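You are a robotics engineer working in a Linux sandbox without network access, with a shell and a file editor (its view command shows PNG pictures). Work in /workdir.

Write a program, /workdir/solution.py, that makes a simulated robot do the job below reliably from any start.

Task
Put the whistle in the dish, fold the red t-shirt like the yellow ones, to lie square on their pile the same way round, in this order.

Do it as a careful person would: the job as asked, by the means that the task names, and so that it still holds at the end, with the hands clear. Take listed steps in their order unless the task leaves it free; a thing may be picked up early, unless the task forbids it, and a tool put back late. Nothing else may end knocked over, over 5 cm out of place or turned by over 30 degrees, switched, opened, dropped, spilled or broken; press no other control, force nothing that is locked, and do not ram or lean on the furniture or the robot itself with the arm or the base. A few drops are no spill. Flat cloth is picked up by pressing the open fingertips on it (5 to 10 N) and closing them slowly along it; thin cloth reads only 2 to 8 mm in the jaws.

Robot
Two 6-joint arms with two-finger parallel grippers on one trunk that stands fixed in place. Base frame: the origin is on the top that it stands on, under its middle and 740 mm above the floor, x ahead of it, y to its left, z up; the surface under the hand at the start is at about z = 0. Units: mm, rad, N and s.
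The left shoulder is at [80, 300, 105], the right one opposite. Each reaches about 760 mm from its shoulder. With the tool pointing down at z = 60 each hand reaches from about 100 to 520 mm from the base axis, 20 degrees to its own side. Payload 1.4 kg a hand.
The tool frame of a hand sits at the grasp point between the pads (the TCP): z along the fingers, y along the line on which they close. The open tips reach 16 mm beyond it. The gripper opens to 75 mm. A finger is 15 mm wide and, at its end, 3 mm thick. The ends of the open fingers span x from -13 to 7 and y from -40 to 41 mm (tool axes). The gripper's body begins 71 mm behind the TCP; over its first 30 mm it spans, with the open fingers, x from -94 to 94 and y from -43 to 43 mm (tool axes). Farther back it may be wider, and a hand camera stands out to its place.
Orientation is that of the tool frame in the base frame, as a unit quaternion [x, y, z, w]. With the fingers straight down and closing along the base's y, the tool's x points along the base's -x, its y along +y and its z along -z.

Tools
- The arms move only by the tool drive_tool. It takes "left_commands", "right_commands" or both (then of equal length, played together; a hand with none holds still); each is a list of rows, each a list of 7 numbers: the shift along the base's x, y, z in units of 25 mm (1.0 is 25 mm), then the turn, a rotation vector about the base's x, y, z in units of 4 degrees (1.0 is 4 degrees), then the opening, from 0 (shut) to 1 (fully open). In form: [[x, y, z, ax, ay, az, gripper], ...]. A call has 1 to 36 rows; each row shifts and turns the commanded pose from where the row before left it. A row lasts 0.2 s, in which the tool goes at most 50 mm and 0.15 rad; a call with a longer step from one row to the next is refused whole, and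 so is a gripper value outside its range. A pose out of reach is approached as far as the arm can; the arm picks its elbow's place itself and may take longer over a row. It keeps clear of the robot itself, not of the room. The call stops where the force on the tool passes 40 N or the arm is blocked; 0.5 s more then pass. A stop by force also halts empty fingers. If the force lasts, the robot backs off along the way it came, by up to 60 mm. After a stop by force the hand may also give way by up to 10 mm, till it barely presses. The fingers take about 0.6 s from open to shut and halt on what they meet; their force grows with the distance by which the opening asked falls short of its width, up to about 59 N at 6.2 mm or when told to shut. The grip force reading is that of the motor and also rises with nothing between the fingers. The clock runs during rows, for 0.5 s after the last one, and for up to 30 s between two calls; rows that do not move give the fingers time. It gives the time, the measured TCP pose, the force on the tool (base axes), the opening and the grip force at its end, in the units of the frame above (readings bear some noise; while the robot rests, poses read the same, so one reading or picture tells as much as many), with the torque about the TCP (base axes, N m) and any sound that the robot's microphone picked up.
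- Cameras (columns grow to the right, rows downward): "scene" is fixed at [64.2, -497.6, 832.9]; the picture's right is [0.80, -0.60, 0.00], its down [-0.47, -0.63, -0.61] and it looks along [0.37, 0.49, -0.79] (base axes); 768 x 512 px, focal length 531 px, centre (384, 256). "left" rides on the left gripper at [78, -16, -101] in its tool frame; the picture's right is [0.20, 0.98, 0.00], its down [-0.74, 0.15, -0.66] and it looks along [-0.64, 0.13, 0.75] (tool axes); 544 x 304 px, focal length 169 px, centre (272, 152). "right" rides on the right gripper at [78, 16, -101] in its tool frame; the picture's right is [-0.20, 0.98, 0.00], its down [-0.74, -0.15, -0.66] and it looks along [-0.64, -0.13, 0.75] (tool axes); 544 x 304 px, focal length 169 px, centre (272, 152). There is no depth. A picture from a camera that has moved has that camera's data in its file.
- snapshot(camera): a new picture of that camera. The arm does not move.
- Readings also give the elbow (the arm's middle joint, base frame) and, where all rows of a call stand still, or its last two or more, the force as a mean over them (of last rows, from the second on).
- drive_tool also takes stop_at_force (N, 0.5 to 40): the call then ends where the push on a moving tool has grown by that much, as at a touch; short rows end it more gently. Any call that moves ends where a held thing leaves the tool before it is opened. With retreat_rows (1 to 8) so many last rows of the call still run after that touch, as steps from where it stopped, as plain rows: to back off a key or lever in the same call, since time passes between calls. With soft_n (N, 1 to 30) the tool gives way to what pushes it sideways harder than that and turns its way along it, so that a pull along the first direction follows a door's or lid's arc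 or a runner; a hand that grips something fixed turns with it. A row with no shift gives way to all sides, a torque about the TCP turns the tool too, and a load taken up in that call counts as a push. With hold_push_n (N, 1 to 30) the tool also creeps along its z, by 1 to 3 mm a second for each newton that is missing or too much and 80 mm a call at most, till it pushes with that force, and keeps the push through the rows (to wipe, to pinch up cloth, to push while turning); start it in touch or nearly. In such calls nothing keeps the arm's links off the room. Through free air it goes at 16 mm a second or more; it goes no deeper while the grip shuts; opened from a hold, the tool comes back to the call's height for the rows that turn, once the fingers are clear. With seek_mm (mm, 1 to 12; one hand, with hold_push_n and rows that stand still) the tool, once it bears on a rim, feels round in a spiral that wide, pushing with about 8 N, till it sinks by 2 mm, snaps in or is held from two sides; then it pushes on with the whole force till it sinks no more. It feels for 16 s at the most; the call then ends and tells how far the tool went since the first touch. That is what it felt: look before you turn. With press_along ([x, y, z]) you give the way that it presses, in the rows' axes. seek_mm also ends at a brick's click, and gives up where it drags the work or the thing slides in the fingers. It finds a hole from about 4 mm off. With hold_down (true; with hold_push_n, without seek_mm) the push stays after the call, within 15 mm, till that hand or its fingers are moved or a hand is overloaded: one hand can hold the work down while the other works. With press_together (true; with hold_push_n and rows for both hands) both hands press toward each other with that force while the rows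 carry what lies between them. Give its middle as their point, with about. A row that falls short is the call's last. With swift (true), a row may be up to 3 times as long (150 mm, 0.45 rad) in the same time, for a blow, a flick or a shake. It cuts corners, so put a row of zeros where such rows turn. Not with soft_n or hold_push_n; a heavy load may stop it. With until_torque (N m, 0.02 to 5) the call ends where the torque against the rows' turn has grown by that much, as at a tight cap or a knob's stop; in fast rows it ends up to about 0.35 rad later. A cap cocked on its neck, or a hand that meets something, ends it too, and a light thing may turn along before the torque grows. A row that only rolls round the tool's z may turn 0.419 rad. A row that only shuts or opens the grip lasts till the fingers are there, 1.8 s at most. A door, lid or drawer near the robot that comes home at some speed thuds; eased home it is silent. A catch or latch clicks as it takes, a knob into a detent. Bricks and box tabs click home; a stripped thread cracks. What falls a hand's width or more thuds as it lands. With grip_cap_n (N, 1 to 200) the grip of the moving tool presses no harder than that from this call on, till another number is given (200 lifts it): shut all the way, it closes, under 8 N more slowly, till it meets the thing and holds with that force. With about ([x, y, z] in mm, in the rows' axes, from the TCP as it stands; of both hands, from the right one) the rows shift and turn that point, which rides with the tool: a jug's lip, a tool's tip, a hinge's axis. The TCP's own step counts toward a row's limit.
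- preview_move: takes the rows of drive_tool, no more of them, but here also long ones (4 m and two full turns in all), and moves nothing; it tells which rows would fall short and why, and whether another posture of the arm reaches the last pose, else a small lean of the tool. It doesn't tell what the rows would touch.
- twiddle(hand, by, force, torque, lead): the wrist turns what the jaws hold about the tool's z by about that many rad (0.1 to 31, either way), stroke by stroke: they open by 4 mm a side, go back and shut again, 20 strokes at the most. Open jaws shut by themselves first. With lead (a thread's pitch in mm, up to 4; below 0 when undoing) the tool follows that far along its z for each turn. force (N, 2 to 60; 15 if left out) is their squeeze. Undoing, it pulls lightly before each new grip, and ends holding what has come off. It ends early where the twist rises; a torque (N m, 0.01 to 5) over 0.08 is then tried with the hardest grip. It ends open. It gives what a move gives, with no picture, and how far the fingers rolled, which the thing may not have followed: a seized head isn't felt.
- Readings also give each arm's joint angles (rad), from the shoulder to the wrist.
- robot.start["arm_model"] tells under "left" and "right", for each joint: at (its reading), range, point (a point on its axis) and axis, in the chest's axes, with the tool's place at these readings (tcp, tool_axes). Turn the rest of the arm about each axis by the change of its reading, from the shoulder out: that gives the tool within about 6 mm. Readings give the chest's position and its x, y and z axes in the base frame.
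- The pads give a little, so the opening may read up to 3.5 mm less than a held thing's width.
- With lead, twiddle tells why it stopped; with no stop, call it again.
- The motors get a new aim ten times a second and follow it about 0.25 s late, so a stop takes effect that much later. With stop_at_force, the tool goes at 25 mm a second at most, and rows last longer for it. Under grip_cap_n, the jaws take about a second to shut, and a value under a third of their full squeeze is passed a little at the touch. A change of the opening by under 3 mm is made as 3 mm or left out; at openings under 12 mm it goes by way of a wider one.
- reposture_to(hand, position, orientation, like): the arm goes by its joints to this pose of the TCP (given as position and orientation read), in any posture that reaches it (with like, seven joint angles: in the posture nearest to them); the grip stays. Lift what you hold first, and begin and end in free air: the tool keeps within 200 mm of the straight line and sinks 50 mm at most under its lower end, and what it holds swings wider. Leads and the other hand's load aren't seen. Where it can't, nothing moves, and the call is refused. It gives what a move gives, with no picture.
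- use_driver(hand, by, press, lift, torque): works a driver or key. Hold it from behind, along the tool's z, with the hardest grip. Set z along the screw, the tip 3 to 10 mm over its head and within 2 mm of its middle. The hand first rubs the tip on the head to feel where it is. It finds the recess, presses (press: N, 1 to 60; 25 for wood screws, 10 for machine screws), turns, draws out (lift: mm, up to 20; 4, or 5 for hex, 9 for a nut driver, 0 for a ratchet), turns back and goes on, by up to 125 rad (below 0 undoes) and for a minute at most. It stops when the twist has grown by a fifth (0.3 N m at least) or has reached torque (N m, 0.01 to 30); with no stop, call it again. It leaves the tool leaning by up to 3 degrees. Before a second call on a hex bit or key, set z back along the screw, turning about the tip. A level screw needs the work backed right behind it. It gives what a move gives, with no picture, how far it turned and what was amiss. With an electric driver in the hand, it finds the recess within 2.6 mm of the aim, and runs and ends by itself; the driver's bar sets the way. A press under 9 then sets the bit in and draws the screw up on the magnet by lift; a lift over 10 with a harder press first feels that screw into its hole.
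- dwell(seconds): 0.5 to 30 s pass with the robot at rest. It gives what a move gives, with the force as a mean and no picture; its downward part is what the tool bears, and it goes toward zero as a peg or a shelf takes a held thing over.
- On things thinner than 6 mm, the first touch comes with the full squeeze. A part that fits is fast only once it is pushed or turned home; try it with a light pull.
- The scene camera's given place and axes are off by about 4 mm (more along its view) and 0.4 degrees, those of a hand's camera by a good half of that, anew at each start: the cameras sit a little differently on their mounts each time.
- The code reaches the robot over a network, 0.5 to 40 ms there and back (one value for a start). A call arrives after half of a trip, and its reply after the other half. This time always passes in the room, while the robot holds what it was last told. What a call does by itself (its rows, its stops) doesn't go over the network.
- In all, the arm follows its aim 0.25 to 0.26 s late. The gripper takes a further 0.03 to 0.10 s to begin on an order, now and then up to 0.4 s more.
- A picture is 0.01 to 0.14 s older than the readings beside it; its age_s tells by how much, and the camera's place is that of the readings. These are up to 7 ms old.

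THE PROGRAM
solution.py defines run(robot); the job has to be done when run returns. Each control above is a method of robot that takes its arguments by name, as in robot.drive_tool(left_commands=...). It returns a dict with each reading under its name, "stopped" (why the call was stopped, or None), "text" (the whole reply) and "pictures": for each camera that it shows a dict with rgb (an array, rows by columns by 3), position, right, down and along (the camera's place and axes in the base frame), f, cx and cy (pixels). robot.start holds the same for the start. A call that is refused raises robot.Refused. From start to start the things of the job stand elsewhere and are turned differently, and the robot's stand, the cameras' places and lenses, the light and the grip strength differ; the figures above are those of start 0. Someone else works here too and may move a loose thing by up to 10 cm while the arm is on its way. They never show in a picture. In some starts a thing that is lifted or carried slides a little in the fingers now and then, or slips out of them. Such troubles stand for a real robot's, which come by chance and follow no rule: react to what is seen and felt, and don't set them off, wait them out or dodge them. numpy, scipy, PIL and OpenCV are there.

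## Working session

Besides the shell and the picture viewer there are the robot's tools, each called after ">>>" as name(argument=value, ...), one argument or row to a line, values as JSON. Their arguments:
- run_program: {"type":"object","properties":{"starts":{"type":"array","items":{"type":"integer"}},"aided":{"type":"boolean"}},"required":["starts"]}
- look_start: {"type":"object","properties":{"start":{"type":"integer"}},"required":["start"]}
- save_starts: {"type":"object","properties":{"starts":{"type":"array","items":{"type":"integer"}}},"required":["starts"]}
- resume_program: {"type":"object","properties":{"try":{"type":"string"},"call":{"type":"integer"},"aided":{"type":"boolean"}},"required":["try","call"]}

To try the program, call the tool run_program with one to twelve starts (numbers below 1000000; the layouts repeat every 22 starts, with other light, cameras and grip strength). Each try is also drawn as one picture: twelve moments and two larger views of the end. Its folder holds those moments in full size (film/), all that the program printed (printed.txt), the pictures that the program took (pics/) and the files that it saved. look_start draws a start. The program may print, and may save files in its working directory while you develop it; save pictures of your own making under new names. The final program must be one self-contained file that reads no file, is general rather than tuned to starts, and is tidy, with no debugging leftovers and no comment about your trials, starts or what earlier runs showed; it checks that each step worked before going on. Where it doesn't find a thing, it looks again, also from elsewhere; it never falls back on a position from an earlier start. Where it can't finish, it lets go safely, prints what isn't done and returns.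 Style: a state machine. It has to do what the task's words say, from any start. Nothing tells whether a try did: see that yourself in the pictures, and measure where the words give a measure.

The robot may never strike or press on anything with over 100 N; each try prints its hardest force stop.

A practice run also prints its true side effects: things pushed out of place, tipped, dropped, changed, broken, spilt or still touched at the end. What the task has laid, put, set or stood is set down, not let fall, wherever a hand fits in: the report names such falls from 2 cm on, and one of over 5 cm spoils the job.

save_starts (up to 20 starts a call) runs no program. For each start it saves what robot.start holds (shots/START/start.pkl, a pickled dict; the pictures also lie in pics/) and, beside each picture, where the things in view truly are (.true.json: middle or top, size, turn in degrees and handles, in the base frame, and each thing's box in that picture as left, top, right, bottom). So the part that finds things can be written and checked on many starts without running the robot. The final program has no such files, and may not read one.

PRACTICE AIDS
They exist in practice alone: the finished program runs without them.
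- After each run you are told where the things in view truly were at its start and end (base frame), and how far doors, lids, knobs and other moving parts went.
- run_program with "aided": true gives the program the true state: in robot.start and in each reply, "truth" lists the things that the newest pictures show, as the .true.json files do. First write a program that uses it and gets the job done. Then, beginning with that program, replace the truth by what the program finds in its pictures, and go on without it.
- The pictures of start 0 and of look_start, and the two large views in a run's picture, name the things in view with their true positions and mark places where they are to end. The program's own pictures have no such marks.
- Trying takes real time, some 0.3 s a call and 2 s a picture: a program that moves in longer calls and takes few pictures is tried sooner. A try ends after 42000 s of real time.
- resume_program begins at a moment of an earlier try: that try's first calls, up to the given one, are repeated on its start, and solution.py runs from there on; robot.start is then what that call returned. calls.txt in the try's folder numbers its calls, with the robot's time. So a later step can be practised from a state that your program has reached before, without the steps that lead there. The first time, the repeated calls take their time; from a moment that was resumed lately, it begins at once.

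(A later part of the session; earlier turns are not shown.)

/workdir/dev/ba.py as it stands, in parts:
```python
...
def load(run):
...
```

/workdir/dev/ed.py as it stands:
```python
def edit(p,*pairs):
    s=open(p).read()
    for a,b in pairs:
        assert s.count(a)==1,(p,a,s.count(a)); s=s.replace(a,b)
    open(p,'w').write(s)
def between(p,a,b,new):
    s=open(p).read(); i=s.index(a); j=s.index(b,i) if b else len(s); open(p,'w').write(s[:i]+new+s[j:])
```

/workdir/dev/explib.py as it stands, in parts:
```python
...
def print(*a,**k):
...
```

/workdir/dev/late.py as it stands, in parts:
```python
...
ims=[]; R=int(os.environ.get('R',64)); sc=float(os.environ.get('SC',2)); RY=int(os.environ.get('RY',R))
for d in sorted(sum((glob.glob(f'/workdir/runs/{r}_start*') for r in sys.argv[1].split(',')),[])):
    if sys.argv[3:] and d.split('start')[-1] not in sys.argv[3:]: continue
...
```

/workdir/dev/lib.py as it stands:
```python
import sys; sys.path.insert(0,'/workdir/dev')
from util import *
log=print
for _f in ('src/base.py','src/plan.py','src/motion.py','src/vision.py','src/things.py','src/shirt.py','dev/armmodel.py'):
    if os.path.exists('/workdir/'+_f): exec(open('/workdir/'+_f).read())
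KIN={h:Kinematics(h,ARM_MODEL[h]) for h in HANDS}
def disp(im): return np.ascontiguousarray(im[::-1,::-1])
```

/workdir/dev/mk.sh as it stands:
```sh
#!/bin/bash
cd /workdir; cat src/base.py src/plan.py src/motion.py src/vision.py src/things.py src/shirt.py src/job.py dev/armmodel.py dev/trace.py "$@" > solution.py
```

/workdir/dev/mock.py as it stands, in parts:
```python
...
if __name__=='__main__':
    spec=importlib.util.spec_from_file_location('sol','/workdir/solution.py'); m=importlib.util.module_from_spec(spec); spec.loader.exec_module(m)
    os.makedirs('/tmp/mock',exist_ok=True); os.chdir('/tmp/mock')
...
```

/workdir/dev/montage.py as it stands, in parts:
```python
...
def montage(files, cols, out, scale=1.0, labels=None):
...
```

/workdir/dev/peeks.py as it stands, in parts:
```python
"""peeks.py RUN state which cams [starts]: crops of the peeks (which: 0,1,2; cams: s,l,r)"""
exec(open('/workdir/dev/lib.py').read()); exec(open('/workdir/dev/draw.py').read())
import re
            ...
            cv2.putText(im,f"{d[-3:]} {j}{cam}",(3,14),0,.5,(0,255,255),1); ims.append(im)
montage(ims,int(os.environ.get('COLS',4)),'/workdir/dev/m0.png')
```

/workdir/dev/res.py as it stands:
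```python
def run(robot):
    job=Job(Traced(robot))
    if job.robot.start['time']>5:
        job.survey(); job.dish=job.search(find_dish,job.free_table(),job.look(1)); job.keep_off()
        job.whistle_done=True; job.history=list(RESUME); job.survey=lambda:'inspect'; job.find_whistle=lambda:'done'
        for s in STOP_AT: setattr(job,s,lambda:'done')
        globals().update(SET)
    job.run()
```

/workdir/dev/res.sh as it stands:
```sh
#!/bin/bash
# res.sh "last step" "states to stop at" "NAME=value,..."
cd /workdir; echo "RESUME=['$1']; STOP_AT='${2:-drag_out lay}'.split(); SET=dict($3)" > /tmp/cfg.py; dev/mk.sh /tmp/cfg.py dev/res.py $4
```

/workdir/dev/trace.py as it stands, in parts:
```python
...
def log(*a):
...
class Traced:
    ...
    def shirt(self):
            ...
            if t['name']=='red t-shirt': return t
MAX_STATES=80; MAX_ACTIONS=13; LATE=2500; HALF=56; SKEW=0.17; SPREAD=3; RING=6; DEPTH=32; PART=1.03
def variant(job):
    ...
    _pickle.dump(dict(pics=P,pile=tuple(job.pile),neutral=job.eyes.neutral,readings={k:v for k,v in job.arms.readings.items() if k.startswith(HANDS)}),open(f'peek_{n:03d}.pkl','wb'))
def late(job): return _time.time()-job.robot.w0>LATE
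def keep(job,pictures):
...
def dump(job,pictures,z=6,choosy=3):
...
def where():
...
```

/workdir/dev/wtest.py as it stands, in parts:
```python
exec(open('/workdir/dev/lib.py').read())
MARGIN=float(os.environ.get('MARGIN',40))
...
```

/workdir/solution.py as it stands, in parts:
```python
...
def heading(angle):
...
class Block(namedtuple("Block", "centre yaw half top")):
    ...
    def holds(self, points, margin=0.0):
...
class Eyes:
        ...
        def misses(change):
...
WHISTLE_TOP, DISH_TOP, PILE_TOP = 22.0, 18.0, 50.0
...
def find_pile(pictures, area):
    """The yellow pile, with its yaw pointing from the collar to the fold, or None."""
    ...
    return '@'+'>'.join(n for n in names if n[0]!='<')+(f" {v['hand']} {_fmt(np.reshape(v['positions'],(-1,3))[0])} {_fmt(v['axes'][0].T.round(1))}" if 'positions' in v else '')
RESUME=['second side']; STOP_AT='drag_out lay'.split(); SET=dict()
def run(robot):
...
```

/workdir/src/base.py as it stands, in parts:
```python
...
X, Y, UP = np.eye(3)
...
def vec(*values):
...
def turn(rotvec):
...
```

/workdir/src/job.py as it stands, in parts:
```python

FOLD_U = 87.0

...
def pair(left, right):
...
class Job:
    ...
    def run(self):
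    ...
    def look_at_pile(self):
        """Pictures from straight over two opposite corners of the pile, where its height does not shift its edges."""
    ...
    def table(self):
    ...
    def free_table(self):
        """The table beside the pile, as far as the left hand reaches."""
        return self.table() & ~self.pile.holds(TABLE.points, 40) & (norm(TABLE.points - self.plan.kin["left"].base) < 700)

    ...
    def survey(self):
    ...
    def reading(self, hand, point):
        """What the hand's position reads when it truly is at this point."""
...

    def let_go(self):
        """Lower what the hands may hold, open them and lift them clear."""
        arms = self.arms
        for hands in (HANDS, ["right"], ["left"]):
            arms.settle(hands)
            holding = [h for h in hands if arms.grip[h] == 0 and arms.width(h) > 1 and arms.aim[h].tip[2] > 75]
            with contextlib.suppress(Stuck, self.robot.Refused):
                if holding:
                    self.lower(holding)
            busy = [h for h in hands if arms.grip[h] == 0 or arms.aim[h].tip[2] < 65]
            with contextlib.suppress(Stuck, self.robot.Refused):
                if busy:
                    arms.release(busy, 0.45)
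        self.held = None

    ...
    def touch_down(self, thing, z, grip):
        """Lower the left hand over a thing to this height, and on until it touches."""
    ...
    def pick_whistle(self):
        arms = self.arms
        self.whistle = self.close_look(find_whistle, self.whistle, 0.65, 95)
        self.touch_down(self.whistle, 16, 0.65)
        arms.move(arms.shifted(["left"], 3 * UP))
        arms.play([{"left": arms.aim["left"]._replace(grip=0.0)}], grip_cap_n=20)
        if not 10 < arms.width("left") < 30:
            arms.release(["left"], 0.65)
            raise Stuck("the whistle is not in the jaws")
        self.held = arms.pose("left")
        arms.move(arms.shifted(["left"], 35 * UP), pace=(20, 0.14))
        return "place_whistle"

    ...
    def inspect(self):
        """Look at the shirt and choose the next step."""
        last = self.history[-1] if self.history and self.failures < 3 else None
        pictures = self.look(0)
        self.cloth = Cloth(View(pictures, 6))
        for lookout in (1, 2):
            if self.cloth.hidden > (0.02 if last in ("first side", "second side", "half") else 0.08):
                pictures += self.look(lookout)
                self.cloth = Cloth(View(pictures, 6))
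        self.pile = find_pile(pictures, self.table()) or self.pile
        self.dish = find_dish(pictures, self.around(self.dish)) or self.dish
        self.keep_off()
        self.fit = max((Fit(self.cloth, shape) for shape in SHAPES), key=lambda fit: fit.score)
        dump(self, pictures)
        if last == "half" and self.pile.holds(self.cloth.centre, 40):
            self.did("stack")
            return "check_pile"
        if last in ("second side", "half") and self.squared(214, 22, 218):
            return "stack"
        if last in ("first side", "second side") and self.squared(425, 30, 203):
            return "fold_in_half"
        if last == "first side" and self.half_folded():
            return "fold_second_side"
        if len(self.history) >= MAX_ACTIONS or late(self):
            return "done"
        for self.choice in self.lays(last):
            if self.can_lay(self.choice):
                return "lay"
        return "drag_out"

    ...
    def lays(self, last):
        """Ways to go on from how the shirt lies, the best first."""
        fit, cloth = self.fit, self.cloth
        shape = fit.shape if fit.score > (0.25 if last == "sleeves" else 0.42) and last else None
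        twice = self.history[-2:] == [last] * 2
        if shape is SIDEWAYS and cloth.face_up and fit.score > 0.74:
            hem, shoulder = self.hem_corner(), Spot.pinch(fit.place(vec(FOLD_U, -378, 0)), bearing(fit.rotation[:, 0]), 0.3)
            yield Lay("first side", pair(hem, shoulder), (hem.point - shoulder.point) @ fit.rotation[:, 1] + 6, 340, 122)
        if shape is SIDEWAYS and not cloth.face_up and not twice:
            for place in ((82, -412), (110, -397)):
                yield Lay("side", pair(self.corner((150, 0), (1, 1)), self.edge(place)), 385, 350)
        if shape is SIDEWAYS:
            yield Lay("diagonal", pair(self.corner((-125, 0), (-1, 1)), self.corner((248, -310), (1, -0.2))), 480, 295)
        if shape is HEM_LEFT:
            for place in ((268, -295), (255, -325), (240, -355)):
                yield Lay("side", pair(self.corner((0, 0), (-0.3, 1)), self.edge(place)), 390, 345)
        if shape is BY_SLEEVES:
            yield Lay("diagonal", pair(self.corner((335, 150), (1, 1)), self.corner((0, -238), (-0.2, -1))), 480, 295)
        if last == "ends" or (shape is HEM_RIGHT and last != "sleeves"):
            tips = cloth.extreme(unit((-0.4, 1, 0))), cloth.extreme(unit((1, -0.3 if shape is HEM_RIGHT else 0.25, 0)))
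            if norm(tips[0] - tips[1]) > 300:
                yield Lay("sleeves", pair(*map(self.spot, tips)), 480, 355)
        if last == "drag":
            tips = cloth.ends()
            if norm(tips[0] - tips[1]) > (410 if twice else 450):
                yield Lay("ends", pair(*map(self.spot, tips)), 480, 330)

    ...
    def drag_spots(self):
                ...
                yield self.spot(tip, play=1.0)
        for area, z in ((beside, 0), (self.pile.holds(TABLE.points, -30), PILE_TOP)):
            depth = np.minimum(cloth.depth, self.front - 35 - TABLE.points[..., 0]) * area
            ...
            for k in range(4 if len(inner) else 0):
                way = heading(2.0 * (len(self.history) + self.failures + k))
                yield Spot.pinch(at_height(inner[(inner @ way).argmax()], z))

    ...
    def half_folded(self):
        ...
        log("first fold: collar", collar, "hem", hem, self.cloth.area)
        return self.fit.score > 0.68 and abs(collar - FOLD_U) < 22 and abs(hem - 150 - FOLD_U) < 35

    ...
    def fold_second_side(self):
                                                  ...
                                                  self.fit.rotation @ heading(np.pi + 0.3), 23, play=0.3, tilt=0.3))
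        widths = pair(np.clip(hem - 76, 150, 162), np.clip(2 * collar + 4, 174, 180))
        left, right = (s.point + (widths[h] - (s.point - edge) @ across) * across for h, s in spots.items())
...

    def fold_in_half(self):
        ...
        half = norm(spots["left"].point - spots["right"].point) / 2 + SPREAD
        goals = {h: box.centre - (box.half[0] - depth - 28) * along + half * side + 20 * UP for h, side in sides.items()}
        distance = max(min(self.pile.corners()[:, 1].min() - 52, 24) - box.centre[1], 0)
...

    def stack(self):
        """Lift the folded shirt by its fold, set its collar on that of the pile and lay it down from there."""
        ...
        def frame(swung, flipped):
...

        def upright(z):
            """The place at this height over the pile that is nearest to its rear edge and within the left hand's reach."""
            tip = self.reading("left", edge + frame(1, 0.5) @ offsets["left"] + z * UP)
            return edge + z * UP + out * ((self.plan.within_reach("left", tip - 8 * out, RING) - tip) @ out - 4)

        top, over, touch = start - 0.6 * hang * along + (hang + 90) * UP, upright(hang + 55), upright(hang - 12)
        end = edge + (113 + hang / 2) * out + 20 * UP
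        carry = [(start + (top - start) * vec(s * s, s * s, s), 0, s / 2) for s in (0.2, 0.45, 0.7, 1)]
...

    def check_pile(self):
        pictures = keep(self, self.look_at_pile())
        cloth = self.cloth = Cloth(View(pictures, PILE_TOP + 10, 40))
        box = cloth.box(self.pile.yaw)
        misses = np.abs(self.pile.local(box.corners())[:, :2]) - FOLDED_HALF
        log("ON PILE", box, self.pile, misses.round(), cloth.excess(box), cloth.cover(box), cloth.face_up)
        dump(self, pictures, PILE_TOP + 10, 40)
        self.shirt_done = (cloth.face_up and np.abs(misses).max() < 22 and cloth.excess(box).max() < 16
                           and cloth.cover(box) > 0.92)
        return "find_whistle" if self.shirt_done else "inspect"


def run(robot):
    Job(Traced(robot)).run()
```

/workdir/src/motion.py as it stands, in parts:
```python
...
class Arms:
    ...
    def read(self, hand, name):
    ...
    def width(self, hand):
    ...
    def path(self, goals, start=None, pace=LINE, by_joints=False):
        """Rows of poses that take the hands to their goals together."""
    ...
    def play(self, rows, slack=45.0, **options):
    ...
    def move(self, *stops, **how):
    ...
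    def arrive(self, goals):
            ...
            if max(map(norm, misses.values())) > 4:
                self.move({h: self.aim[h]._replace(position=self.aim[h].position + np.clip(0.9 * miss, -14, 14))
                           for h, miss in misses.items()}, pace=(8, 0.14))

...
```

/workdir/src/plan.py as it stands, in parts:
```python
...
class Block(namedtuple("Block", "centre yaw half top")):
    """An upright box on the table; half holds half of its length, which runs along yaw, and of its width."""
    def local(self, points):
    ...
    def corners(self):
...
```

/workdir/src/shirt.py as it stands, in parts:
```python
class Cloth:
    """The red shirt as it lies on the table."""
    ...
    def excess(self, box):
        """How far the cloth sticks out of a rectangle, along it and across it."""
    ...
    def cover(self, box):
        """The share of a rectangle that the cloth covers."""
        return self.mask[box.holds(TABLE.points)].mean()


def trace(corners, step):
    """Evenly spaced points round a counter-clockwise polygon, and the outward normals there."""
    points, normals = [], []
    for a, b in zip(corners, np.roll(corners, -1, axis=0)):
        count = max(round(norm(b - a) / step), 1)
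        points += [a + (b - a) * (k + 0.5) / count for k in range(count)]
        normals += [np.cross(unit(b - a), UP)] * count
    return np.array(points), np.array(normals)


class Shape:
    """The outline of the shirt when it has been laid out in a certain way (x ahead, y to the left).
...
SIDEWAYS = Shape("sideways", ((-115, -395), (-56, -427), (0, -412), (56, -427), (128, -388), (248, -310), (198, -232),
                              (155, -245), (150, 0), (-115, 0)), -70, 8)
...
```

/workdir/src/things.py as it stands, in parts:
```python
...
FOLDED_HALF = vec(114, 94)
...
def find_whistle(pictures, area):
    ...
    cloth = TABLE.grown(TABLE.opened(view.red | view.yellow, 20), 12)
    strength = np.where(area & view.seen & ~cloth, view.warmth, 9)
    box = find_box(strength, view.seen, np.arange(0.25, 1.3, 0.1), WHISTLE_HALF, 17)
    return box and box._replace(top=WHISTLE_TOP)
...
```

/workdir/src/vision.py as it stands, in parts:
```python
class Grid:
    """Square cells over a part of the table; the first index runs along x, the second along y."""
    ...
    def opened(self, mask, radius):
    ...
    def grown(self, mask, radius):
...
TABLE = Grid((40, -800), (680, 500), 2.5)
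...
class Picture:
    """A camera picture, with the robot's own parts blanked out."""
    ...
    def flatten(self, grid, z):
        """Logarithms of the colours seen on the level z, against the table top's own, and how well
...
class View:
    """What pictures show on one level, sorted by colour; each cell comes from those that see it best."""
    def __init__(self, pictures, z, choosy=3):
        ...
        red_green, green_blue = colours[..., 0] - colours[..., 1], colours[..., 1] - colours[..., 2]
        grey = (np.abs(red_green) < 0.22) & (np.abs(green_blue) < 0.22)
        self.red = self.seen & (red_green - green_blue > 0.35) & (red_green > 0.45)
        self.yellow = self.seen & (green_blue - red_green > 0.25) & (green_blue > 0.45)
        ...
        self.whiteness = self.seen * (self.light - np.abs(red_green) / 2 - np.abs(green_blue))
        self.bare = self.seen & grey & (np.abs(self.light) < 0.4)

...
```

```bash
cd /workdir && export PYTHONDONTWRITEBYTECODE=1; echo before; python3 dev/wtest.py | grep -v ^207; PYTHONPATH=dev python3 - <<'E'
from ed import *
edit('src/vision.py',("""        grey = (np.abs(red_green) < 0.22) & (np.abs(green_blue) < 0.22)
""","""        self.grey = self.seen & (np.abs(red_green) < 0.22) & (np.abs(green_blue) < 0.22)
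"""),("self.bare = self.seen & grey & (np.abs(self.light) < 0.4)","self.bare = self.grey & (np.abs(self.light) < 0.4)"))
edit('src/things.py',("""    strength = np.where(area & view.seen & ~cloth, view.warmth, 9)
""","""    top = TABLE.grown(TABLE.opened(view.grey & (view.light > -0.4), 8), 45)
    strength = np.where(area & top & view.seen & ~cloth, view.warmth, 9)
"""))
E
echo after; MARGIN=16 python3 dev/wtest.py
```

```text
before
188 4 3 err 23 (array([534., 149.]), array([54., 26.]), -6) warm 0.97 board [0.51 0.69]
188 7 3 err 23 (array([535., 149.]), array([52., 25.]), -3) warm 0.97 board [0.51 0.69]
188 10 1 err 22 (array([534., 148.]), array([54., 25.]), -3) warm 1.48 board [-0.03  0.58]
188 12 3 err 27 (array([538., 274.]), array([52., 20.]), 4) warm 0.50 board [0.48 0.68]
198 10 1 err nan None warm 0.03 board [0.05 0.55]
201 20 3 err 20 (array([449., 126.]), array([45., 27.]), 33) warm 0.59 board [0.48 0.68]
after
188 4 3 err 23 (array([534., 149.]), array([54., 26.]), -6) warm 0.97 board [0.51 0.69]
188 7 3 err 23 (array([535., 149.]), array([52., 25.]), -3) warm 0.97 board [0.51 0.69]
188 10 1 err 22 (array([534., 148.]), array([54., 25.]), -3) warm 1.48 board [-0.03  0.58]
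188 12 3 err 27 (array([538., 274.]), array([52., 20.]), 4) warm 0.50 board [0.48 0.68]
198 10 1 err 35 (array([445., 174.]), array([56., 21.]), 2) warm 0.03 board [0.05 0.55]
201 20 3 err 20 (array([449., 126.]), array([45., 27.]), 33) warm 0.59 board [0.48 0.68]
207 14 1 err nan None warm 0.00 board [0.57 0.67]
207 27 1 err nan None warm 0.00 board [0.58 0.69]
207 28 1 err nan None warm 0.98 board [0.42 0.64]
207 39 1 err nan None warm 0.00 board [0.57 0.67]
```

```bash
cd /workdir && export PYTHONDONTWRITEBYTECODE=1; cat > dev/over.py <<'E'
"""over.py RUN[,RUN] [starts]: the looks from over the pile that show the red shirt, with measures"""
exec(open('/workdir/dev/lib.py').read()); exec(open('/workdir/dev/draw.py').read())
def pic(v):
    p=Picture.__new__(Picture); p.__dict__.update(v); p.rgb=np.float32(p.rgb); return p
ims=[]; S=float(os.environ.get('SC',1.3))
for d in [d for r in sys.argv[1].split(',') for d in sorted(glob.glob(f'/workdir/runs/{r}_start*'))]:
    if sys.argv[2:] and d.split('start')[-1] not in sys.argv[2:]: continue
    for f in sorted(glob.glob(d+'/over_*.pkl')):
        D=pickle.load(open(f,'rb'))
        if D['history'][-1]!='stack': continue
        P=[pic(v) for v in D['pics']]; pile=Block(*D['pile']); V=View(P,60,40)
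        try: c=Cloth(V)
        except Stuck: continue
        box=c.box(pile.yaw); L=pile.local(c.points); B=box.local(c.points); name=d.split('/')[-1].replace('_start','/')+'.'+f[-6:-4]
        print(name,'edges',(np.r_[L[:,0].max()-114,-L[:,0].min()-114,L[:,1].max()-94,-L[:,1].min()-94]).round(),'size',np.ptp(B[:,:2],axis=0).round(),'box',(2*box.half).round(),'out',np.r_[B[:,0].max()-box.half[0],-B[:,0].min()-box.half[0],B[:,1].max()-box.half[1],-B[:,1].min()-box.half[1]].round(),
              'yaw %.0f'%np.degrees(box.yaw-pile.yaw),'fill %.2f'%(c.area/np.ptp(B[:,:2],axis=0).prod()),'print',box.local(TABLE.points[c.print]).mean(0)[:2].round() if c.print.any() else None, ('flaw %.2f'%c.flaw(pile)) if hasattr(c,'flaw') else '')
        g=Grid((-160,-150),(160,150),1/S); g.points=pile.centre+g.points@turn(-pile.yaw*UP)
        C,Q=(np.array(a) for a in zip(*(p.flatten(g,60) for p in P))); W=(Q/(Q.max(0)+1e-9))[...,None]**40
        im=np.ascontiguousarray(np.uint8(np.clip(np.exp((C*W).sum(0)/(W.sum(0)+1e-12))*140-8,0,255))[::-1,::-1,::-1])
        def px(p): q=pile.local(p); return np.int32(np.stack([(150-q[...,1])*S,(160-q[...,0])*S],-1))
        for m,col in ((0,(0,255,0)),(25,(255,255,0))): cv2.polylines(im,[px(pile._replace(half=FOLDED_HALF+m).corners())],True,col,1)
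        cv2.putText(im,name,(3,14),0,.5,(0,255,255),1); ims.append(im)
montage(ims,int(os.environ.get('COLS',4)),'/workdir/dev/m0.png')
E
python3 dev/over.py 055
```

```text
055/198.02 edges [14. -6. 30. 12.] size [243. 226.] box [220. 209.] out [12. 11.  6. 11.] yaw -5 fill 0.82 print [42.  1.] 
055/199.02 edges [ 48. -29. -32.  52.] size [238. 199.] box [222. 191.] out [ 5. 11.  4.  5.] yaw -7 fill 0.87 print [ 45. -24.] 
055/200.02 edges [ 31. -17.  22. -19.] size [241. 192.] box [226. 182.] out [6. 9. 5. 6.] yaw -3 fill 0.87 print [ 43. -30.] 
055/202.02 edges [ 24. -32.  11.   1.] size [216. 197.] box [208. 188.] out [2. 6. 4. 5.] yaw -4 fill 0.90 print [29. -7.] 
055/203.02 edges [ 14. -14.  21.  26.] size [229. 234.] box [216. 208.] out [ 3. 10.  9. 17.] yaw -3 fill 0.81 print [38.  1.] 
055/204.02 edges [ 6. -7. 14. 26.] size [227. 228.] box [214. 201.] out [ 3. 10. 11. 16.] yaw 1 fill 0.81 print [45. 12.] 
055/208.02 edges [ 6.  7.  3. 18.] size [241. 210.] box [228. 196.] out [4. 9. 5. 9.] yaw 1 fill 0.86 print [43.  0.] 
055/209.02 edges [20. -8. -0. 16.] size [242. 204.] box [223. 190.] out [ 7. 12.  5. 10.] yaw -1 fill 0.86 print [45. -5.] 
```

View /workdir/dev/m0.png

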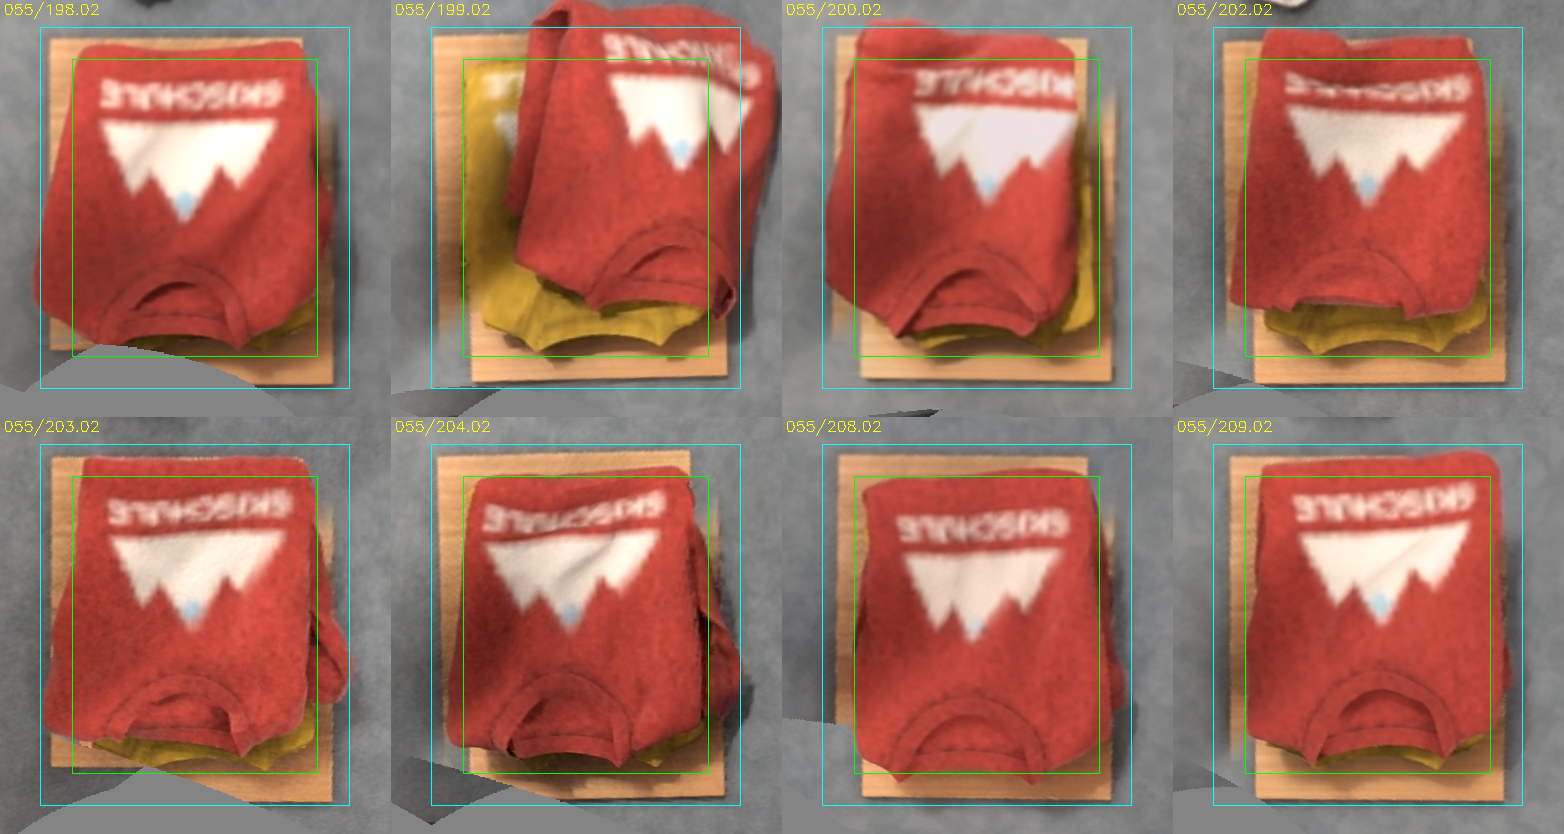

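```bash
cd /workdir && export PYTHONDONTWRITEBYTECODE=1; cat dev/late.py | head -30; RY=130 R=100 SC=1.0 COLS=7 python3 dev/late.py 055 '.' 201 205 206
```

```text
"""late.py RUN 'regex' [starts]: crops round the cloth for looks whose last step matches"""
exec(open('/workdir/dev/lib.py').read()); exec(open('/workdir/dev/draw.py').read())
import re
ims=[]; R=int(os.environ.get('R',64)); sc=float(os.environ.get('SC',2)); RY=int(os.environ.get('RY',R))
for d in sorted(sum((glob.glob(f'/workdir/runs/{r}_start*') for r in sys.argv[1].split(',')),[])):
    if sys.argv[3:] and d.split('start')[-1] not in sys.argv[3:]: continue
    prev=None
    for f in sorted(glob.glob(d+'/look_*.pkl')):
        L=pickle.load(open(f,'rb')); last=(L['history'] or [''])[-1]
        same=prev==L['history']; prev=L['history']
        if (same and not os.environ.get('ALL')) or not re.search(sys.argv[2],last): continue
        c=np.float32(L['colours']); rg=c[...,0]-c[...,1]; gb=c[...,1]-c[...,2]; red=(rg-gb>.35)&(rg>.45)&(L['quality']>0)
        m=blobs(TABLE.closed(TABLE.opened(red,3),15))[0]; P=TABLE.points[m]; ctr=(P.min(0)+P.max(0))/2
        im=disp(L['im'][...,::-1]); u,v=px(ctr)
        im=np.pad(im,((200,200),(200,200),(0,0)))[v+200-R:v+200+R,u+200-RY:u+200+RY]
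        im=cv2.resize(im,None,fx=sc,fy=sc,interpolation=cv2.INTER_CUBIC)
        for t in L['truth'] or []:
            if t['name']=='red t-shirt' and not os.environ.get('NOT'):
                for k,p in enumerate(t['own_corners']+[t['neck']]): cv2.putText(im,'HHSSN'[k],np.int32((px(np.array(p))-(u-RY,v-R))*sc+(-3,3)).tolist(),0,.35,(255,255,255),1)
        cv2.putText(im,f"{d.split('/')[-1][:3]}/{d.split('start')[-1]}.{int(f[-6:-4])} {last}",(3,13),0,.45,(0,255,255),1); ims.append(im)
montage(ims,int(os.environ.get('COLS',5)),'/workdir/dev/m0.png')
```

View /workdir/dev/m0.png

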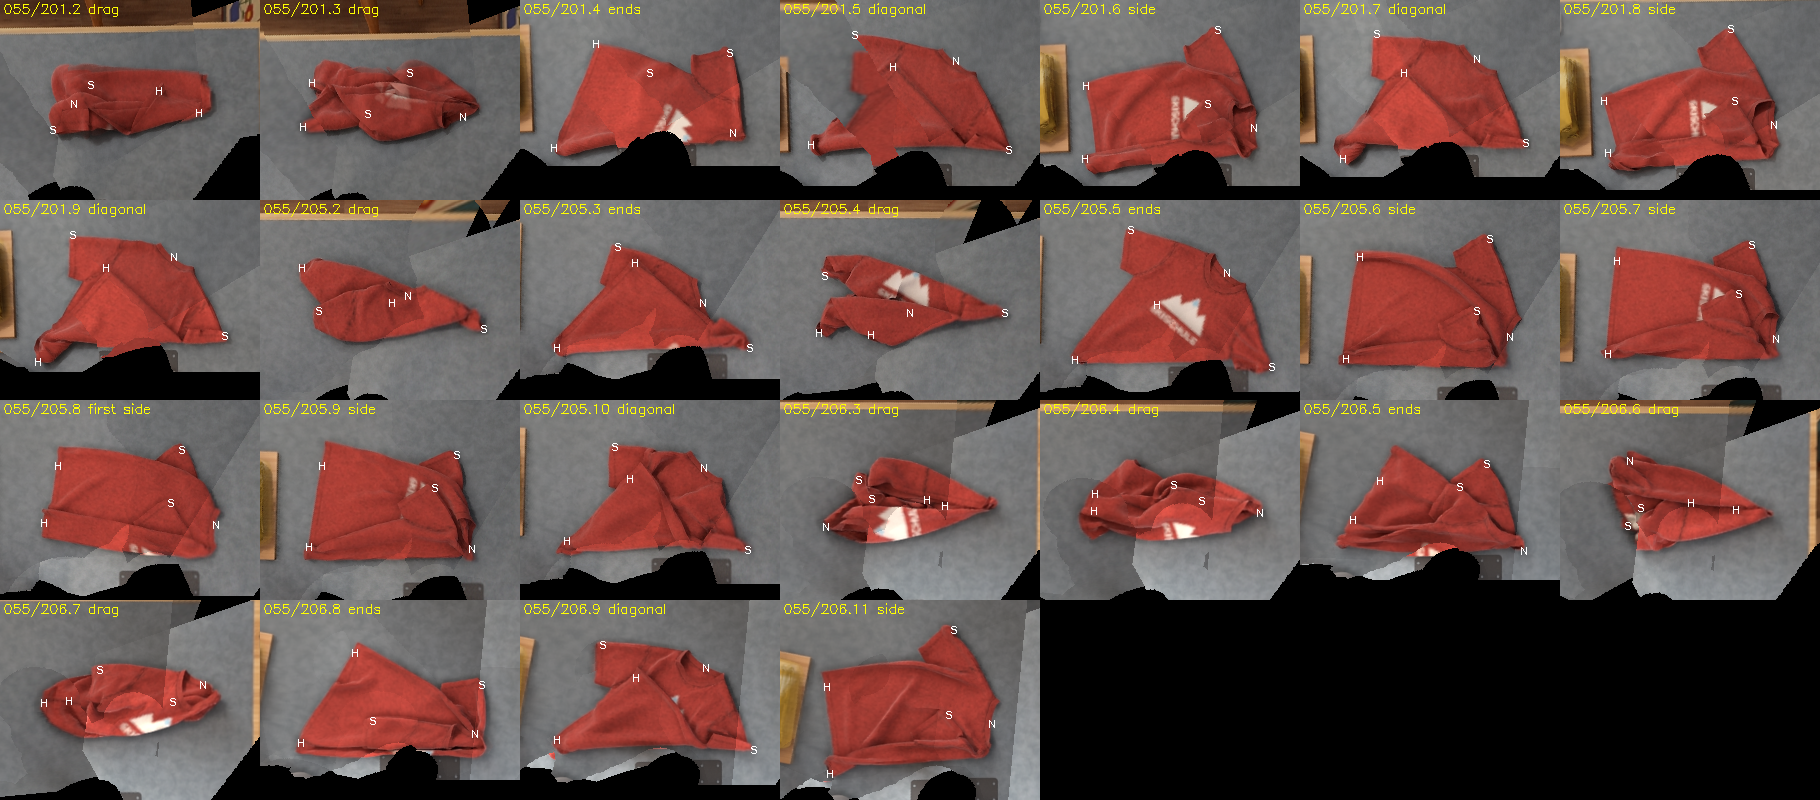

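```bash
cd /workdir && grep -v snap runs/055_start201/log.txt | grep -A20 "LOOK 7" | cut -c1-180; grep "^pile" runs/055_start201/log.txt;  grep -v snap runs/055_start208/log.txt | grep -A20 "LOOK 6" | cut -c1-180; RY=130 R=100 SC=2.0 COLS=3 PYTHONDONTWRITEBYTECODE=1 python3 dev/late.py 055 'diag|side' 201
```

```text
LOOK 7 call 173 [diagonal] hem left 0.83 area 91581 print 0 hidden 0.08 trust [1,1,1,1,1,1]
option side [[111,-75],[353,-303]] 0.23
STATE lay
[174] w2016 t228.2 | l [112, -39, 78] F[-1, 1, 1] w40.9 g0 | r [369, -298, 84] F[0, 0, 1] w40.7 g0 
  aim left [-1,-1,0] [-3,-3,0] wrong 0 691
  aim right [-0,-1,-0] [-2,-2,2] wrong 0 4386
[177] w2031 t230.0 | l [114, -49, 25] F[-1, 0, 0] w40.9 g0 | r [376, -303, 22] F[0, 1, 1] w40.7 g0 
[178] w2083 t232.9 | l [115, -63, 21] F[0, 3, 6] w3.7 g15 | r [368, -302, 15] F[1, 1, 7] w1.9 g52 
[179] w2100 t233.8 | l [126, -60, 60] F[0, 0, -1] w3.7 g14 | r [345, -301, 65] F[0, -1, -1] w1.9 g52 
[180] w2141 t236.2 | l [424, -58, 418] F[-3, 2, -3] w3.7 g15 | r [410, -400, 419] F[-2, 0, -4] w1.8 g52 
[181] w2152 t236.9 | l [431, -51, 411] F[-1, 0, -1] w3.7 g14 | r [412, -412, 418] F[-1, 0, -3] w1.8 g52 
[182] w2162 t237.7 | l [429, -39, 413] F[3, -2, 3] w3.7 g14 | r [413, -423, 418] F[0, 2, 0] w1.8 g52 
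[183] w2172 t238.4 | l [429, -35, 413] F[1, -3, 1] w3.7 g15 | r [414, -427, 418] F[0, 2, -2] w1.9 g52 
lay 375 {left:[128,-51,14] right:[128,-427,14]} {left:[557,-51,397] right:[557,-427,397]}
[184] w2240 t242.9 | l [146, -46, 43] F[2, -1, 2] w3.6 g14 | r [140, -416, 38] F[2, 0, 1] w1.8 g52 
[185] w2270 t245.1 | l [146, -40, 115] F[0, 0, -1] w22.6 g0 | r [157, -426, 115] F[0, 0, -2] w22.8 g0 
STATE inspect
[186] w2279 t248.2 | l [394, 199, 470] F[-1, 0, -1] w22.6 g0 | r [253, -555, 372] F[0, 2, -2] w22.8 g0 
[190] w2283 t250.4 | l [430, 331, 398] F[0, 0, 1] w22.6 g0 | r [361, -202, 325] F[1, -1, 1] w22.8 g0 
[194] w2287 t252.9 | l [287, 113, 426] F[0, 1, 0] w22.6 g0 | r [123, -573, 372] F[1, 0, -3] w22.8 g0 
LOOK 8 call 197 [side] sideways 0.68 area 99075 print 2244 hidden 0.09 trust [1,1,1,1,1,1,1,1,1]
pile <251,114 0d 220x180> front 532 VARIANT HALF=60
LOOK 6 call 104 [diagonal] hem left 0.89 area 90950 print 0 hidden 0.00 trust [1,1,1]
option side [[131,-74],[361,-310]] 0.32
STATE lay
[105] w1417 t147.0 | l [113, -54, 88] F[1, -2, 0] w41.0 g0 | r [377, -307, 89] F[2, 0, 1] w41.0 g0 
  aim left [1,-2,0] [1,1,0] wrong 0 1060
  aim right [-3,4,-0] [0,1,-2] wrong 0 4414
[108] w1429 t148.9 | l [115, -60, 24] F[0, 1, 1] w41.0 g0 | r [378, -304, 23] F[-1, 0, 0] w41.0 g0 
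[109] w1487 t151.8 | l [121, -76, 23] F[0, 3, 6] w2.9 g11 | r [367, -303, 18] F[2, 1, 6] w2.9 g12 
[110] w1505 t152.8 | l [133, -66, 56] F[0, 0, -2] w2.9 g11 | r [351, -307, 65] F[0, 1, -1] w2.9 g11 
[111] w1542 t155.1 | l [403, -88, 419] F[-1, 0, -1] w2.9 g11 | r [408, -425, 420] F[-2, 1, -3] w2.9 g10 
[112] w1553 t155.8 | l [409, -80, 414] F[2, -3, 3] w2.9 g11 | r [407, -437, 420] F[0, 2, -1] w2.9 g11 
[113] w1564 t156.6 | l [406, -67, 418] F[1, -3, 2] w2.9 g11 | r [408, -447, 418] F[-1, 2, -2] w2.9 g10 
[114] w1576 t157.3 | l [406, -58, 417] F[1, -4, 2] w2.9 g11 | r [409, -454, 419] F[-2, 4, -3] w2.9 g10 
lay 373 {left:[128,-72,14] right:[128,-446,14]} {left:[557,-72,397] right:[557,-446,397]}
[115] w1646 t161.9 | l [133, -79, 43] F[0, 1, 0] w2.9 g12 | r [139, -447, 35] F[2, 1, 1] w2.6 g10 
[116] w1682 t164.1 | l [135, -74, 116] F[0, -2, -1] w23.0 g0 | r [148, -449, 113] F[-2, 0, -1] w22.7 g0 
STATE inspect
[117] w1691 t167.4 | l [392, 201, 469] F[1, -1, 1] w23.0 g0 | r [255, -556, 365] F[0, 0, -1] w22.7 g0 
LOOK 7 call 120 [side] sideways 0.85 area 113519 print 5169 hidden 0.03 trust [1,1,1]
option first side [[321,-77],[310,-436]] 0.10
STATE lay
```

View /workdir/dev/m0.png

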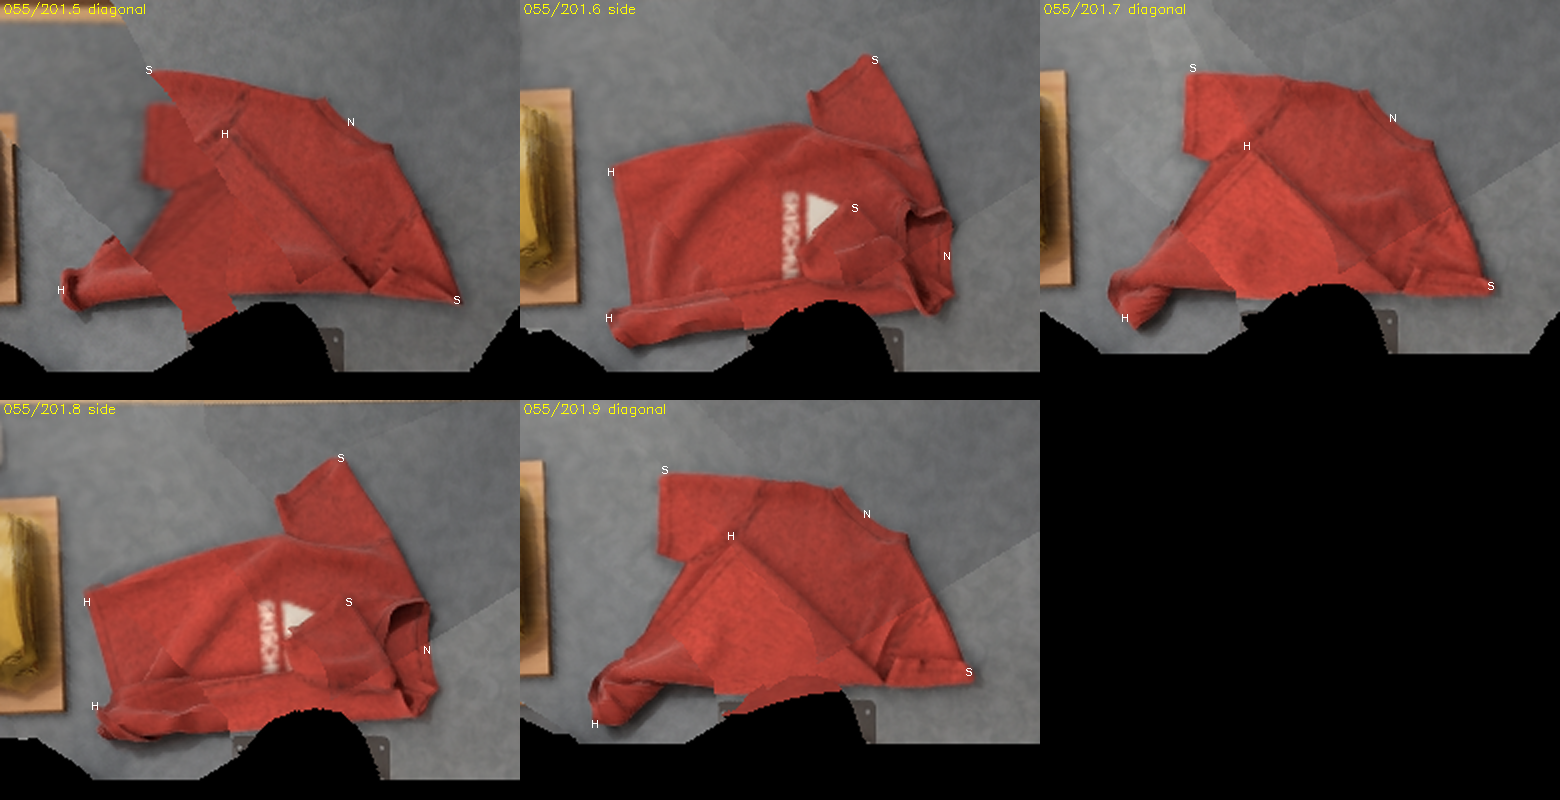

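```bash
cd /workdir && export PYTHONDONTWRITEBYTECODE=1; PYTHONPATH=dev python3 - <<'E'
from ed import *
edit('src/job.py',
("FOLD_U = 87.0","FOLD_U = 84.0"),
("~self.pile.holds(TABLE.points, 40) & (norm","~self.pile.holds(TABLE.points, 16) & (norm"),
("find_whistle, self.whistle, 0.65, 95)","find_whistle, self.whistle, 0.78, 95)"),
("self.touch_down(self.whistle, 16, 0.65)","self.touch_down(self.whistle, 16, 0.78)"),
("""arms.width(h) > 1 and arms.aim[h].tip[2] > 75]""","""arms.width(h) > 1 and self.height(h) > 75]"""),
("""arms.grip[h] == 0 or arms.aim[h].tip[2] < 65]""","""arms.grip[h] == 0 or self.height(h) < 65]"""),
("""    def let_go(self):""",'''    def height(self, hand):
        """How far the fingertips are over the table or the pile."""
        tip = self.arms.aim[hand].tip
        return tip[2] - (PILE_TOP if self.pile and self.pile.holds(tip, 20) else 0)

    def let_go(self):'''),
("""        self.pile = find_pile(pictures, self.table()) or self.pile
""","""        stacked = self.pile.holds(self.cloth.centre, 40)
        if not stacked:
            self.pile = find_pile(pictures, self.table()) or self.pile
"""),
("""        if last == "half" and self.pile.holds(self.cloth.centre, 40):""","""        if last == "half" and stacked:"""),
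("if len(self.history) >= MAX_ACTIONS or late(self):","if len(self.history) >= (LAST_RETRY if stacked else MAX_ACTIONS) or late(self, stacked):"),
("""        if shape is SIDEWAYS and cloth.face_up and fit.score > 0.74:""","""        if shape is SIDEWAYS and cloth.face_up and fit.score > 0.77 - 0.035 * self.history[-10:].count("diagonal"):"""),
("+ 6, 340, 122)","+ 6, 340, 142)"),
("""        if shape is SIDEWAYS and not cloth.face_up and not twice:""","""        if shape is SIDEWAYS and ("diagonal" in self.history[-2:] if cloth.face_up else fit.score > 0.77 or not twice):"""),
("""        for area, z in ((beside, 0), (self.pile.holds(TABLE.points, -30), PILE_TOP)):""",
 """        for area, z, angle in ((beside, 0, 2.0 * len(self.history)),
                               (self.pile.holds(TABLE.points, -30), PILE_TOP, self.pile.yaw + np.pi)):"""),
("way = heading(2.0 * (len(self.history) + self.failures + k))","way = heading(angle + 2.0 * (self.failures + k))"),
("abs(hem - 150 - FOLD_U) < 35","abs(hem - 146 - FOLD_U) < 32"),
("widths = pair(np.clip(hem - 76, 150, 162), np.clip(2 * collar + 4, 174, 180))","widths = pair(np.clip(hem - 72, 152, 162), np.clip(2 * collar - 2, 166, 171))"),
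("goals = {h: box.centre - (box.half[0] - depth - 28) * along + half * side + 20 * UP for h, side in sides.items()}",
 """middle = box.centre - (box.half[0] - depth - 28) * along + 9 * sides["left"] + 20 * UP
        goals = {h: middle + half * side for h, side in sides.items()}"""),
("upright(hang + 55), upright(hang - 12)\n        end = edge + (113 + hang / 2) * out + 20 * UP","upright(hang + 55), upright(hang - 12)\n        end = edge + (100 + hang / 2) * out + 23 * UP"),
("""            tip = self.reading("left", edge + frame(1, 0.5) @ offsets["left"] + z * UP)
            return edge + z * UP + out""","""            place = edge - 12 * np.cross(UP, out) + z * UP
            tip = self.reading("left", place + frame(1, 0.5) @ offsets["left"])
            return place + out"""),
)
between('src/job.py',"    def check_pile(self):","def run(robot):",'''    def check_pile(self):
        """A shirt that does not lie neatly on the pile is taken off and folded anew."""
        pictures = keep(self, self.look_at_pile())
        self.cloth = Cloth(View(pictures, PILE_TOP + 10, 40))
        self.shirt_done = self.cloth.flaw(self.pile) < 1
        log("ON PILE", self.cloth.box(self.pile.yaw), self.pile, self.cloth.flaw(self.pile))
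        dump(self, pictures, PILE_TOP + 10, 40)
        return "find_whistle" if self.shirt_done else "inspect"


''')
edit('src/shirt.py',('''        return self.mask[box.holds(TABLE.points)].mean()
''','''        return self.mask[box.holds(TABLE.points)].mean()

    def flaw(self, pile):
        """The worst flaw of the shirt as it lies folded on the pile, as a share of what is allowed."""
        if not self.face_up:
            return np.inf
        box = self.box(pile.yaw)
        on_pile, size = pile.local(self.points)[:, :2], np.ptp(box.local(self.points)[:, :2], axis=0)
        edges = np.array([on_pile.max(axis=0), -on_pile.min(axis=0)])
        printed = box.local(TABLE.points[self.print]).mean(axis=0)
        return max(np.abs(edges - FOLDED_HALF).max() / 23, np.abs(size - 2 * FOLDED_HALF).max() / 23,
                   (FOLDED_HALF - box.half).max() / 12.5, (self.excess(box) / (15, 13)).max(), abs(box.yaw - pile.yaw) / 0.14,
                   (1 - self.area / size.prod()) / 0.17, abs(printed[0] - 42) / 30, abs(printed[1]) / 24)
'''))
edit('src/motion.py',("""                self.move({h: self.aim[h]._replace(position=self.aim[h].position + np.clip(0.9 * miss, -14, 14))
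                           for h, miss in misses.items()}, pace=(8, 0.14))""",
"""                self.play(self.path({h: self.aim[h]._replace(position=self.aim[h].position + np.clip(0.9 * miss, -14, 14))
                                     for h, miss in misses.items()}, pace=(8, 0.14)), slack=80)"""))
edit('dev/trace.py',("MAX_STATES=80; MAX_ACTIONS=13; LATE=2500;","MAX_STATES=250; MAX_ACTIONS=70; LAST_RETRY=48; LATE=6500;"),
("def late(job): return _time.time()-job.robot.w0>LATE","def late(job,stacked): return _time.time()-job.robot.w0>LATE-2000*stacked"))
E
tail -20 src/job.py; python3 dev/over.py 055 | awk '{print $1,$NF}' | tr '\n' ' '; dev/res.sh "stack" "lay" "" ; for p in 292,282 285,209 255,109; do PILE=$p STEP=12 timeout 60 python3 - <<'E'
import re,subprocess
s=open('/workdir/solution.py').read().replace("SET=dict()","SET=dict(MAX_STATES=3)"); open('/workdir/solution.py','w').write(s)
subprocess.run(['python3','/workdir/dev/mock.py'])
E
grep -v snap /tmp/mock/log.txt | grep -A10 "STATE drag" | cut -c1-150; done
```

```text
        arms.play(arms.through(stops[len(carry):], pace=(28, 0.2), by_joints=True), slack=80)
        arms.check_hold(HANDS)
        arms.arrive(stops[-1])
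        peek(self)
        arms.release(HANDS, brushes=dict.fromkeys(HANDS, out))
        self.did("stack")
        return "check_pile"

    def check_pile(self):
        """A shirt that does not lie neatly on the pile is taken off and folded anew."""
        pictures = keep(self, self.look_at_pile())
        self.cloth = Cloth(View(pictures, PILE_TOP + 10, 40))
        self.shirt_done = self.cloth.flaw(self.pile) < 1
        log("ON PILE", self.cloth.box(self.pile.yaw), self.pile, self.cloth.flaw(self.pile))
        dump(self, pictures, PILE_TOP + 10, 40)
        return "find_whistle" if self.shirt_done else "inspect"


def run(robot):
    Job(Traced(robot)).run()
055/198.02 1.63 055/199.02 2.28 055/200.02 1.33 055/202.02 1.37 055/203.02 2.00 055/204.02 1.74 055/208.02 0.94 055/209.02 0.86 Traceback (most recent call last):
  File "/workdir/dev/mock.py", line 81, in <module>
    m.run(Mock(m))
    ~~~~~^^^^^^^^^
  File "/workdir/solution.py", line 1694, in run
    job.survey(); job.dish=job.search(find_dish,job.free_table(),job.look(1)); job.keep_off()
    ~~~~~~~~~~^^
  File "/workdir/solution.py", line 1110, in survey
    self.pile = self.search(find_pile, self.table(), pictures)
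                ~~~~~~~~~~~^^^^^^^^^^^^^^^^^^^^^^^^^^^^^^^^^^^
  File "/workdir/solution.py", line 1096, in search
    raise Stuck("a thing is not in sight")
sol.Stuck: a thing is not in sight
Traceback (most recent call last):
  File "/workdir/dev/mock.py", line 81, in <module>
    m.run(Mock(m))
    ~~~~~^^^^^^^^^
  File "/workdir/solution.py", line 1694, in run
    job.survey(); job.dish=job.search(find_dish,job.free_table(),job.look(1)); job.keep_off()
    ~~~~~~~~~~^^
  File "/workdir/solution.py", line 1110, in survey
    self.pile = self.search(find_pile, self.table(), pictures)
                ~~~~~~~~~~~^^^^^^^^^^^^^^^^^^^^^^^^^^^^^^^^^^^
  File "/workdir/solution.py", line 1096, in search
    raise Stuck("a thing is not in sight")
sol.Stuck: a thing is not in sight
Traceback (most recent call last):
  File "/workdir/dev/mock.py", line 81, in <module>
    m.run(Mock(m))
    ~~~~~^^^^^^^^^
  File "/workdir/solution.py", line 1694, in run
    job.survey(); job.dish=job.search(find_dish,job.free_table(),job.look(1)); job.keep_off()
    ~~~~~~~~~~^^
  File "/workdir/solution.py", line 1110, in survey
    self.pile = self.search(find_pile, self.table(), pictures)
                ~~~~~~~~~~~^^^^^^^^^^^^^^^^^^^^^^^^^^^^^^^^^^^
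  File "/workdir/solution.py", line 1096, in search
    raise Stuck("a thing is not in sight")
sol.Stuck: a thing is not in sight
```

```bash
cd /workdir && export PYTHONDONTWRITEBYTECODE=1; PYTHONPATH=dev python3 - <<'E'
from ed import *
edit('dev/res.py',("        job.survey(); job.dish","""        with contextlib.suppress(Stuck): job.survey()
        if 'PILE' in SET: job.pile=Block(vec(*SET['PILE'][:2],0),np.radians(SET['PILE'][2]),vec(111,93),50.)
        job.dish"""))
E
for p in 292,282 285,209 255,109; do dev/res.sh "stack" "lay" "MAX_STATES=3,PILE=($p,0)"; PILE=$p STEP=12 timeout 60 python3 dev/mock.py; grep -v snap /tmp/mock/log.txt | grep -A10 "STATE drag" | cut -c1-150; done
```

```text
Not done: the red t-shirt does not lie neatly folded on the pile.
STATE drag_out
[30] w7 t137.4 | r [220, 255, 164] F[0, 0, 0] w33.75 g0  
  aim right [0,0,0] [-0,-0,0] wrong 0 1235
[32] w7 t139.3 | r [219, 257, 66] F[0, 0, 0] w33.75 g0  
[33] w7 t142.2 | r [218, 256, 66] F[0, 0, 0] w4 g15  
[34] w7 t143.1 | r [215, 257, 127] F[0, 0, 0] w4 g15  
[35] w7 t145.2 | r [324, -41, 554] F[0, 0, 0] w4 g15  
[36] w7 t148.3 | r [332, -547, 40] F[0, 0, 0] w4 g15  
[37] w7 t150.2 | r [335, -540, 124] F[0, 0, 0] w33.75 g0  
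[38] w7 t153.3 | l [388, 201, 466] F[0, 0, -1] w22.5 g0 | r [254, -554, 369] F[0, 0, 0] w33.75 g0  
Not done: the red t-shirt does not lie neatly folded on the pile.
STATE drag_out
[30] w7 t137.4 | r [211, 182, 168] F[0, 0, 0] w33.75 g0  
  aim right [-1,0,0] [0,-0,0] wrong 0 2207
[32] w7 t139.3 | r [211, 184, 69] F[0, 0, 0] w33.75 g0  
[33] w7 t142.2 | r [210, 183, 68] F[0, 0, 0] w4 g15  
[34] w7 t143.1 | r [208, 183, 129] F[0, 0, 0] w4 g15  
[35] w7 t145.2 | r [324, -41, 554] F[0, 0, 0] w4 g15  
[36] w7 t148.3 | r [332, -547, 40] F[0, 0, 0] w4 g15  
[37] w7 t150.2 | r [335, -540, 124] F[0, 0, 0] w33.75 g0  
[38] w8 t153.3 | l [388, 201, 466] F[0, 0, -1] w22.5 g0 | r [254, -554, 369] F[0, 0, 0] w33.75 g0  
Not done: the red t-shirt does not lie neatly folded on the pile.
STATE drag_out
[30] w7 t137.4 | r [176, 112, 169] F[0, 0, 0] w33.75 g0  
  aim right [-0,0,0] [0,-0,-0] wrong 0 2796
[32] w7 t139.3 | r [178, 115, 70] F[0, 0, 0] w33.75 g0  
[33] w7 t142.2 | r [177, 114, 70] F[0, 0, 0] w4 g15  
[34] w7 t143.1 | r [178, 112, 130] F[0, 0, 0] w4 g15  
[35] w7 t145.2 | r [322, -128, 555] F[0, 0, 0] w4 g15  
[36] w7 t148.3 | r [330, -636, 40] F[0, 0, 0] w4 g15  
[37] w7 t150.2 | r [328, -627, 123] F[0, 0, 0] w33.75 g0  
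[38] w7 t153.1 | l [388, 201, 466] F[0, 0, -1] w22.5 g0 | r [254, -554, 369] F[0, 0, 0] w33.75 g0  
```

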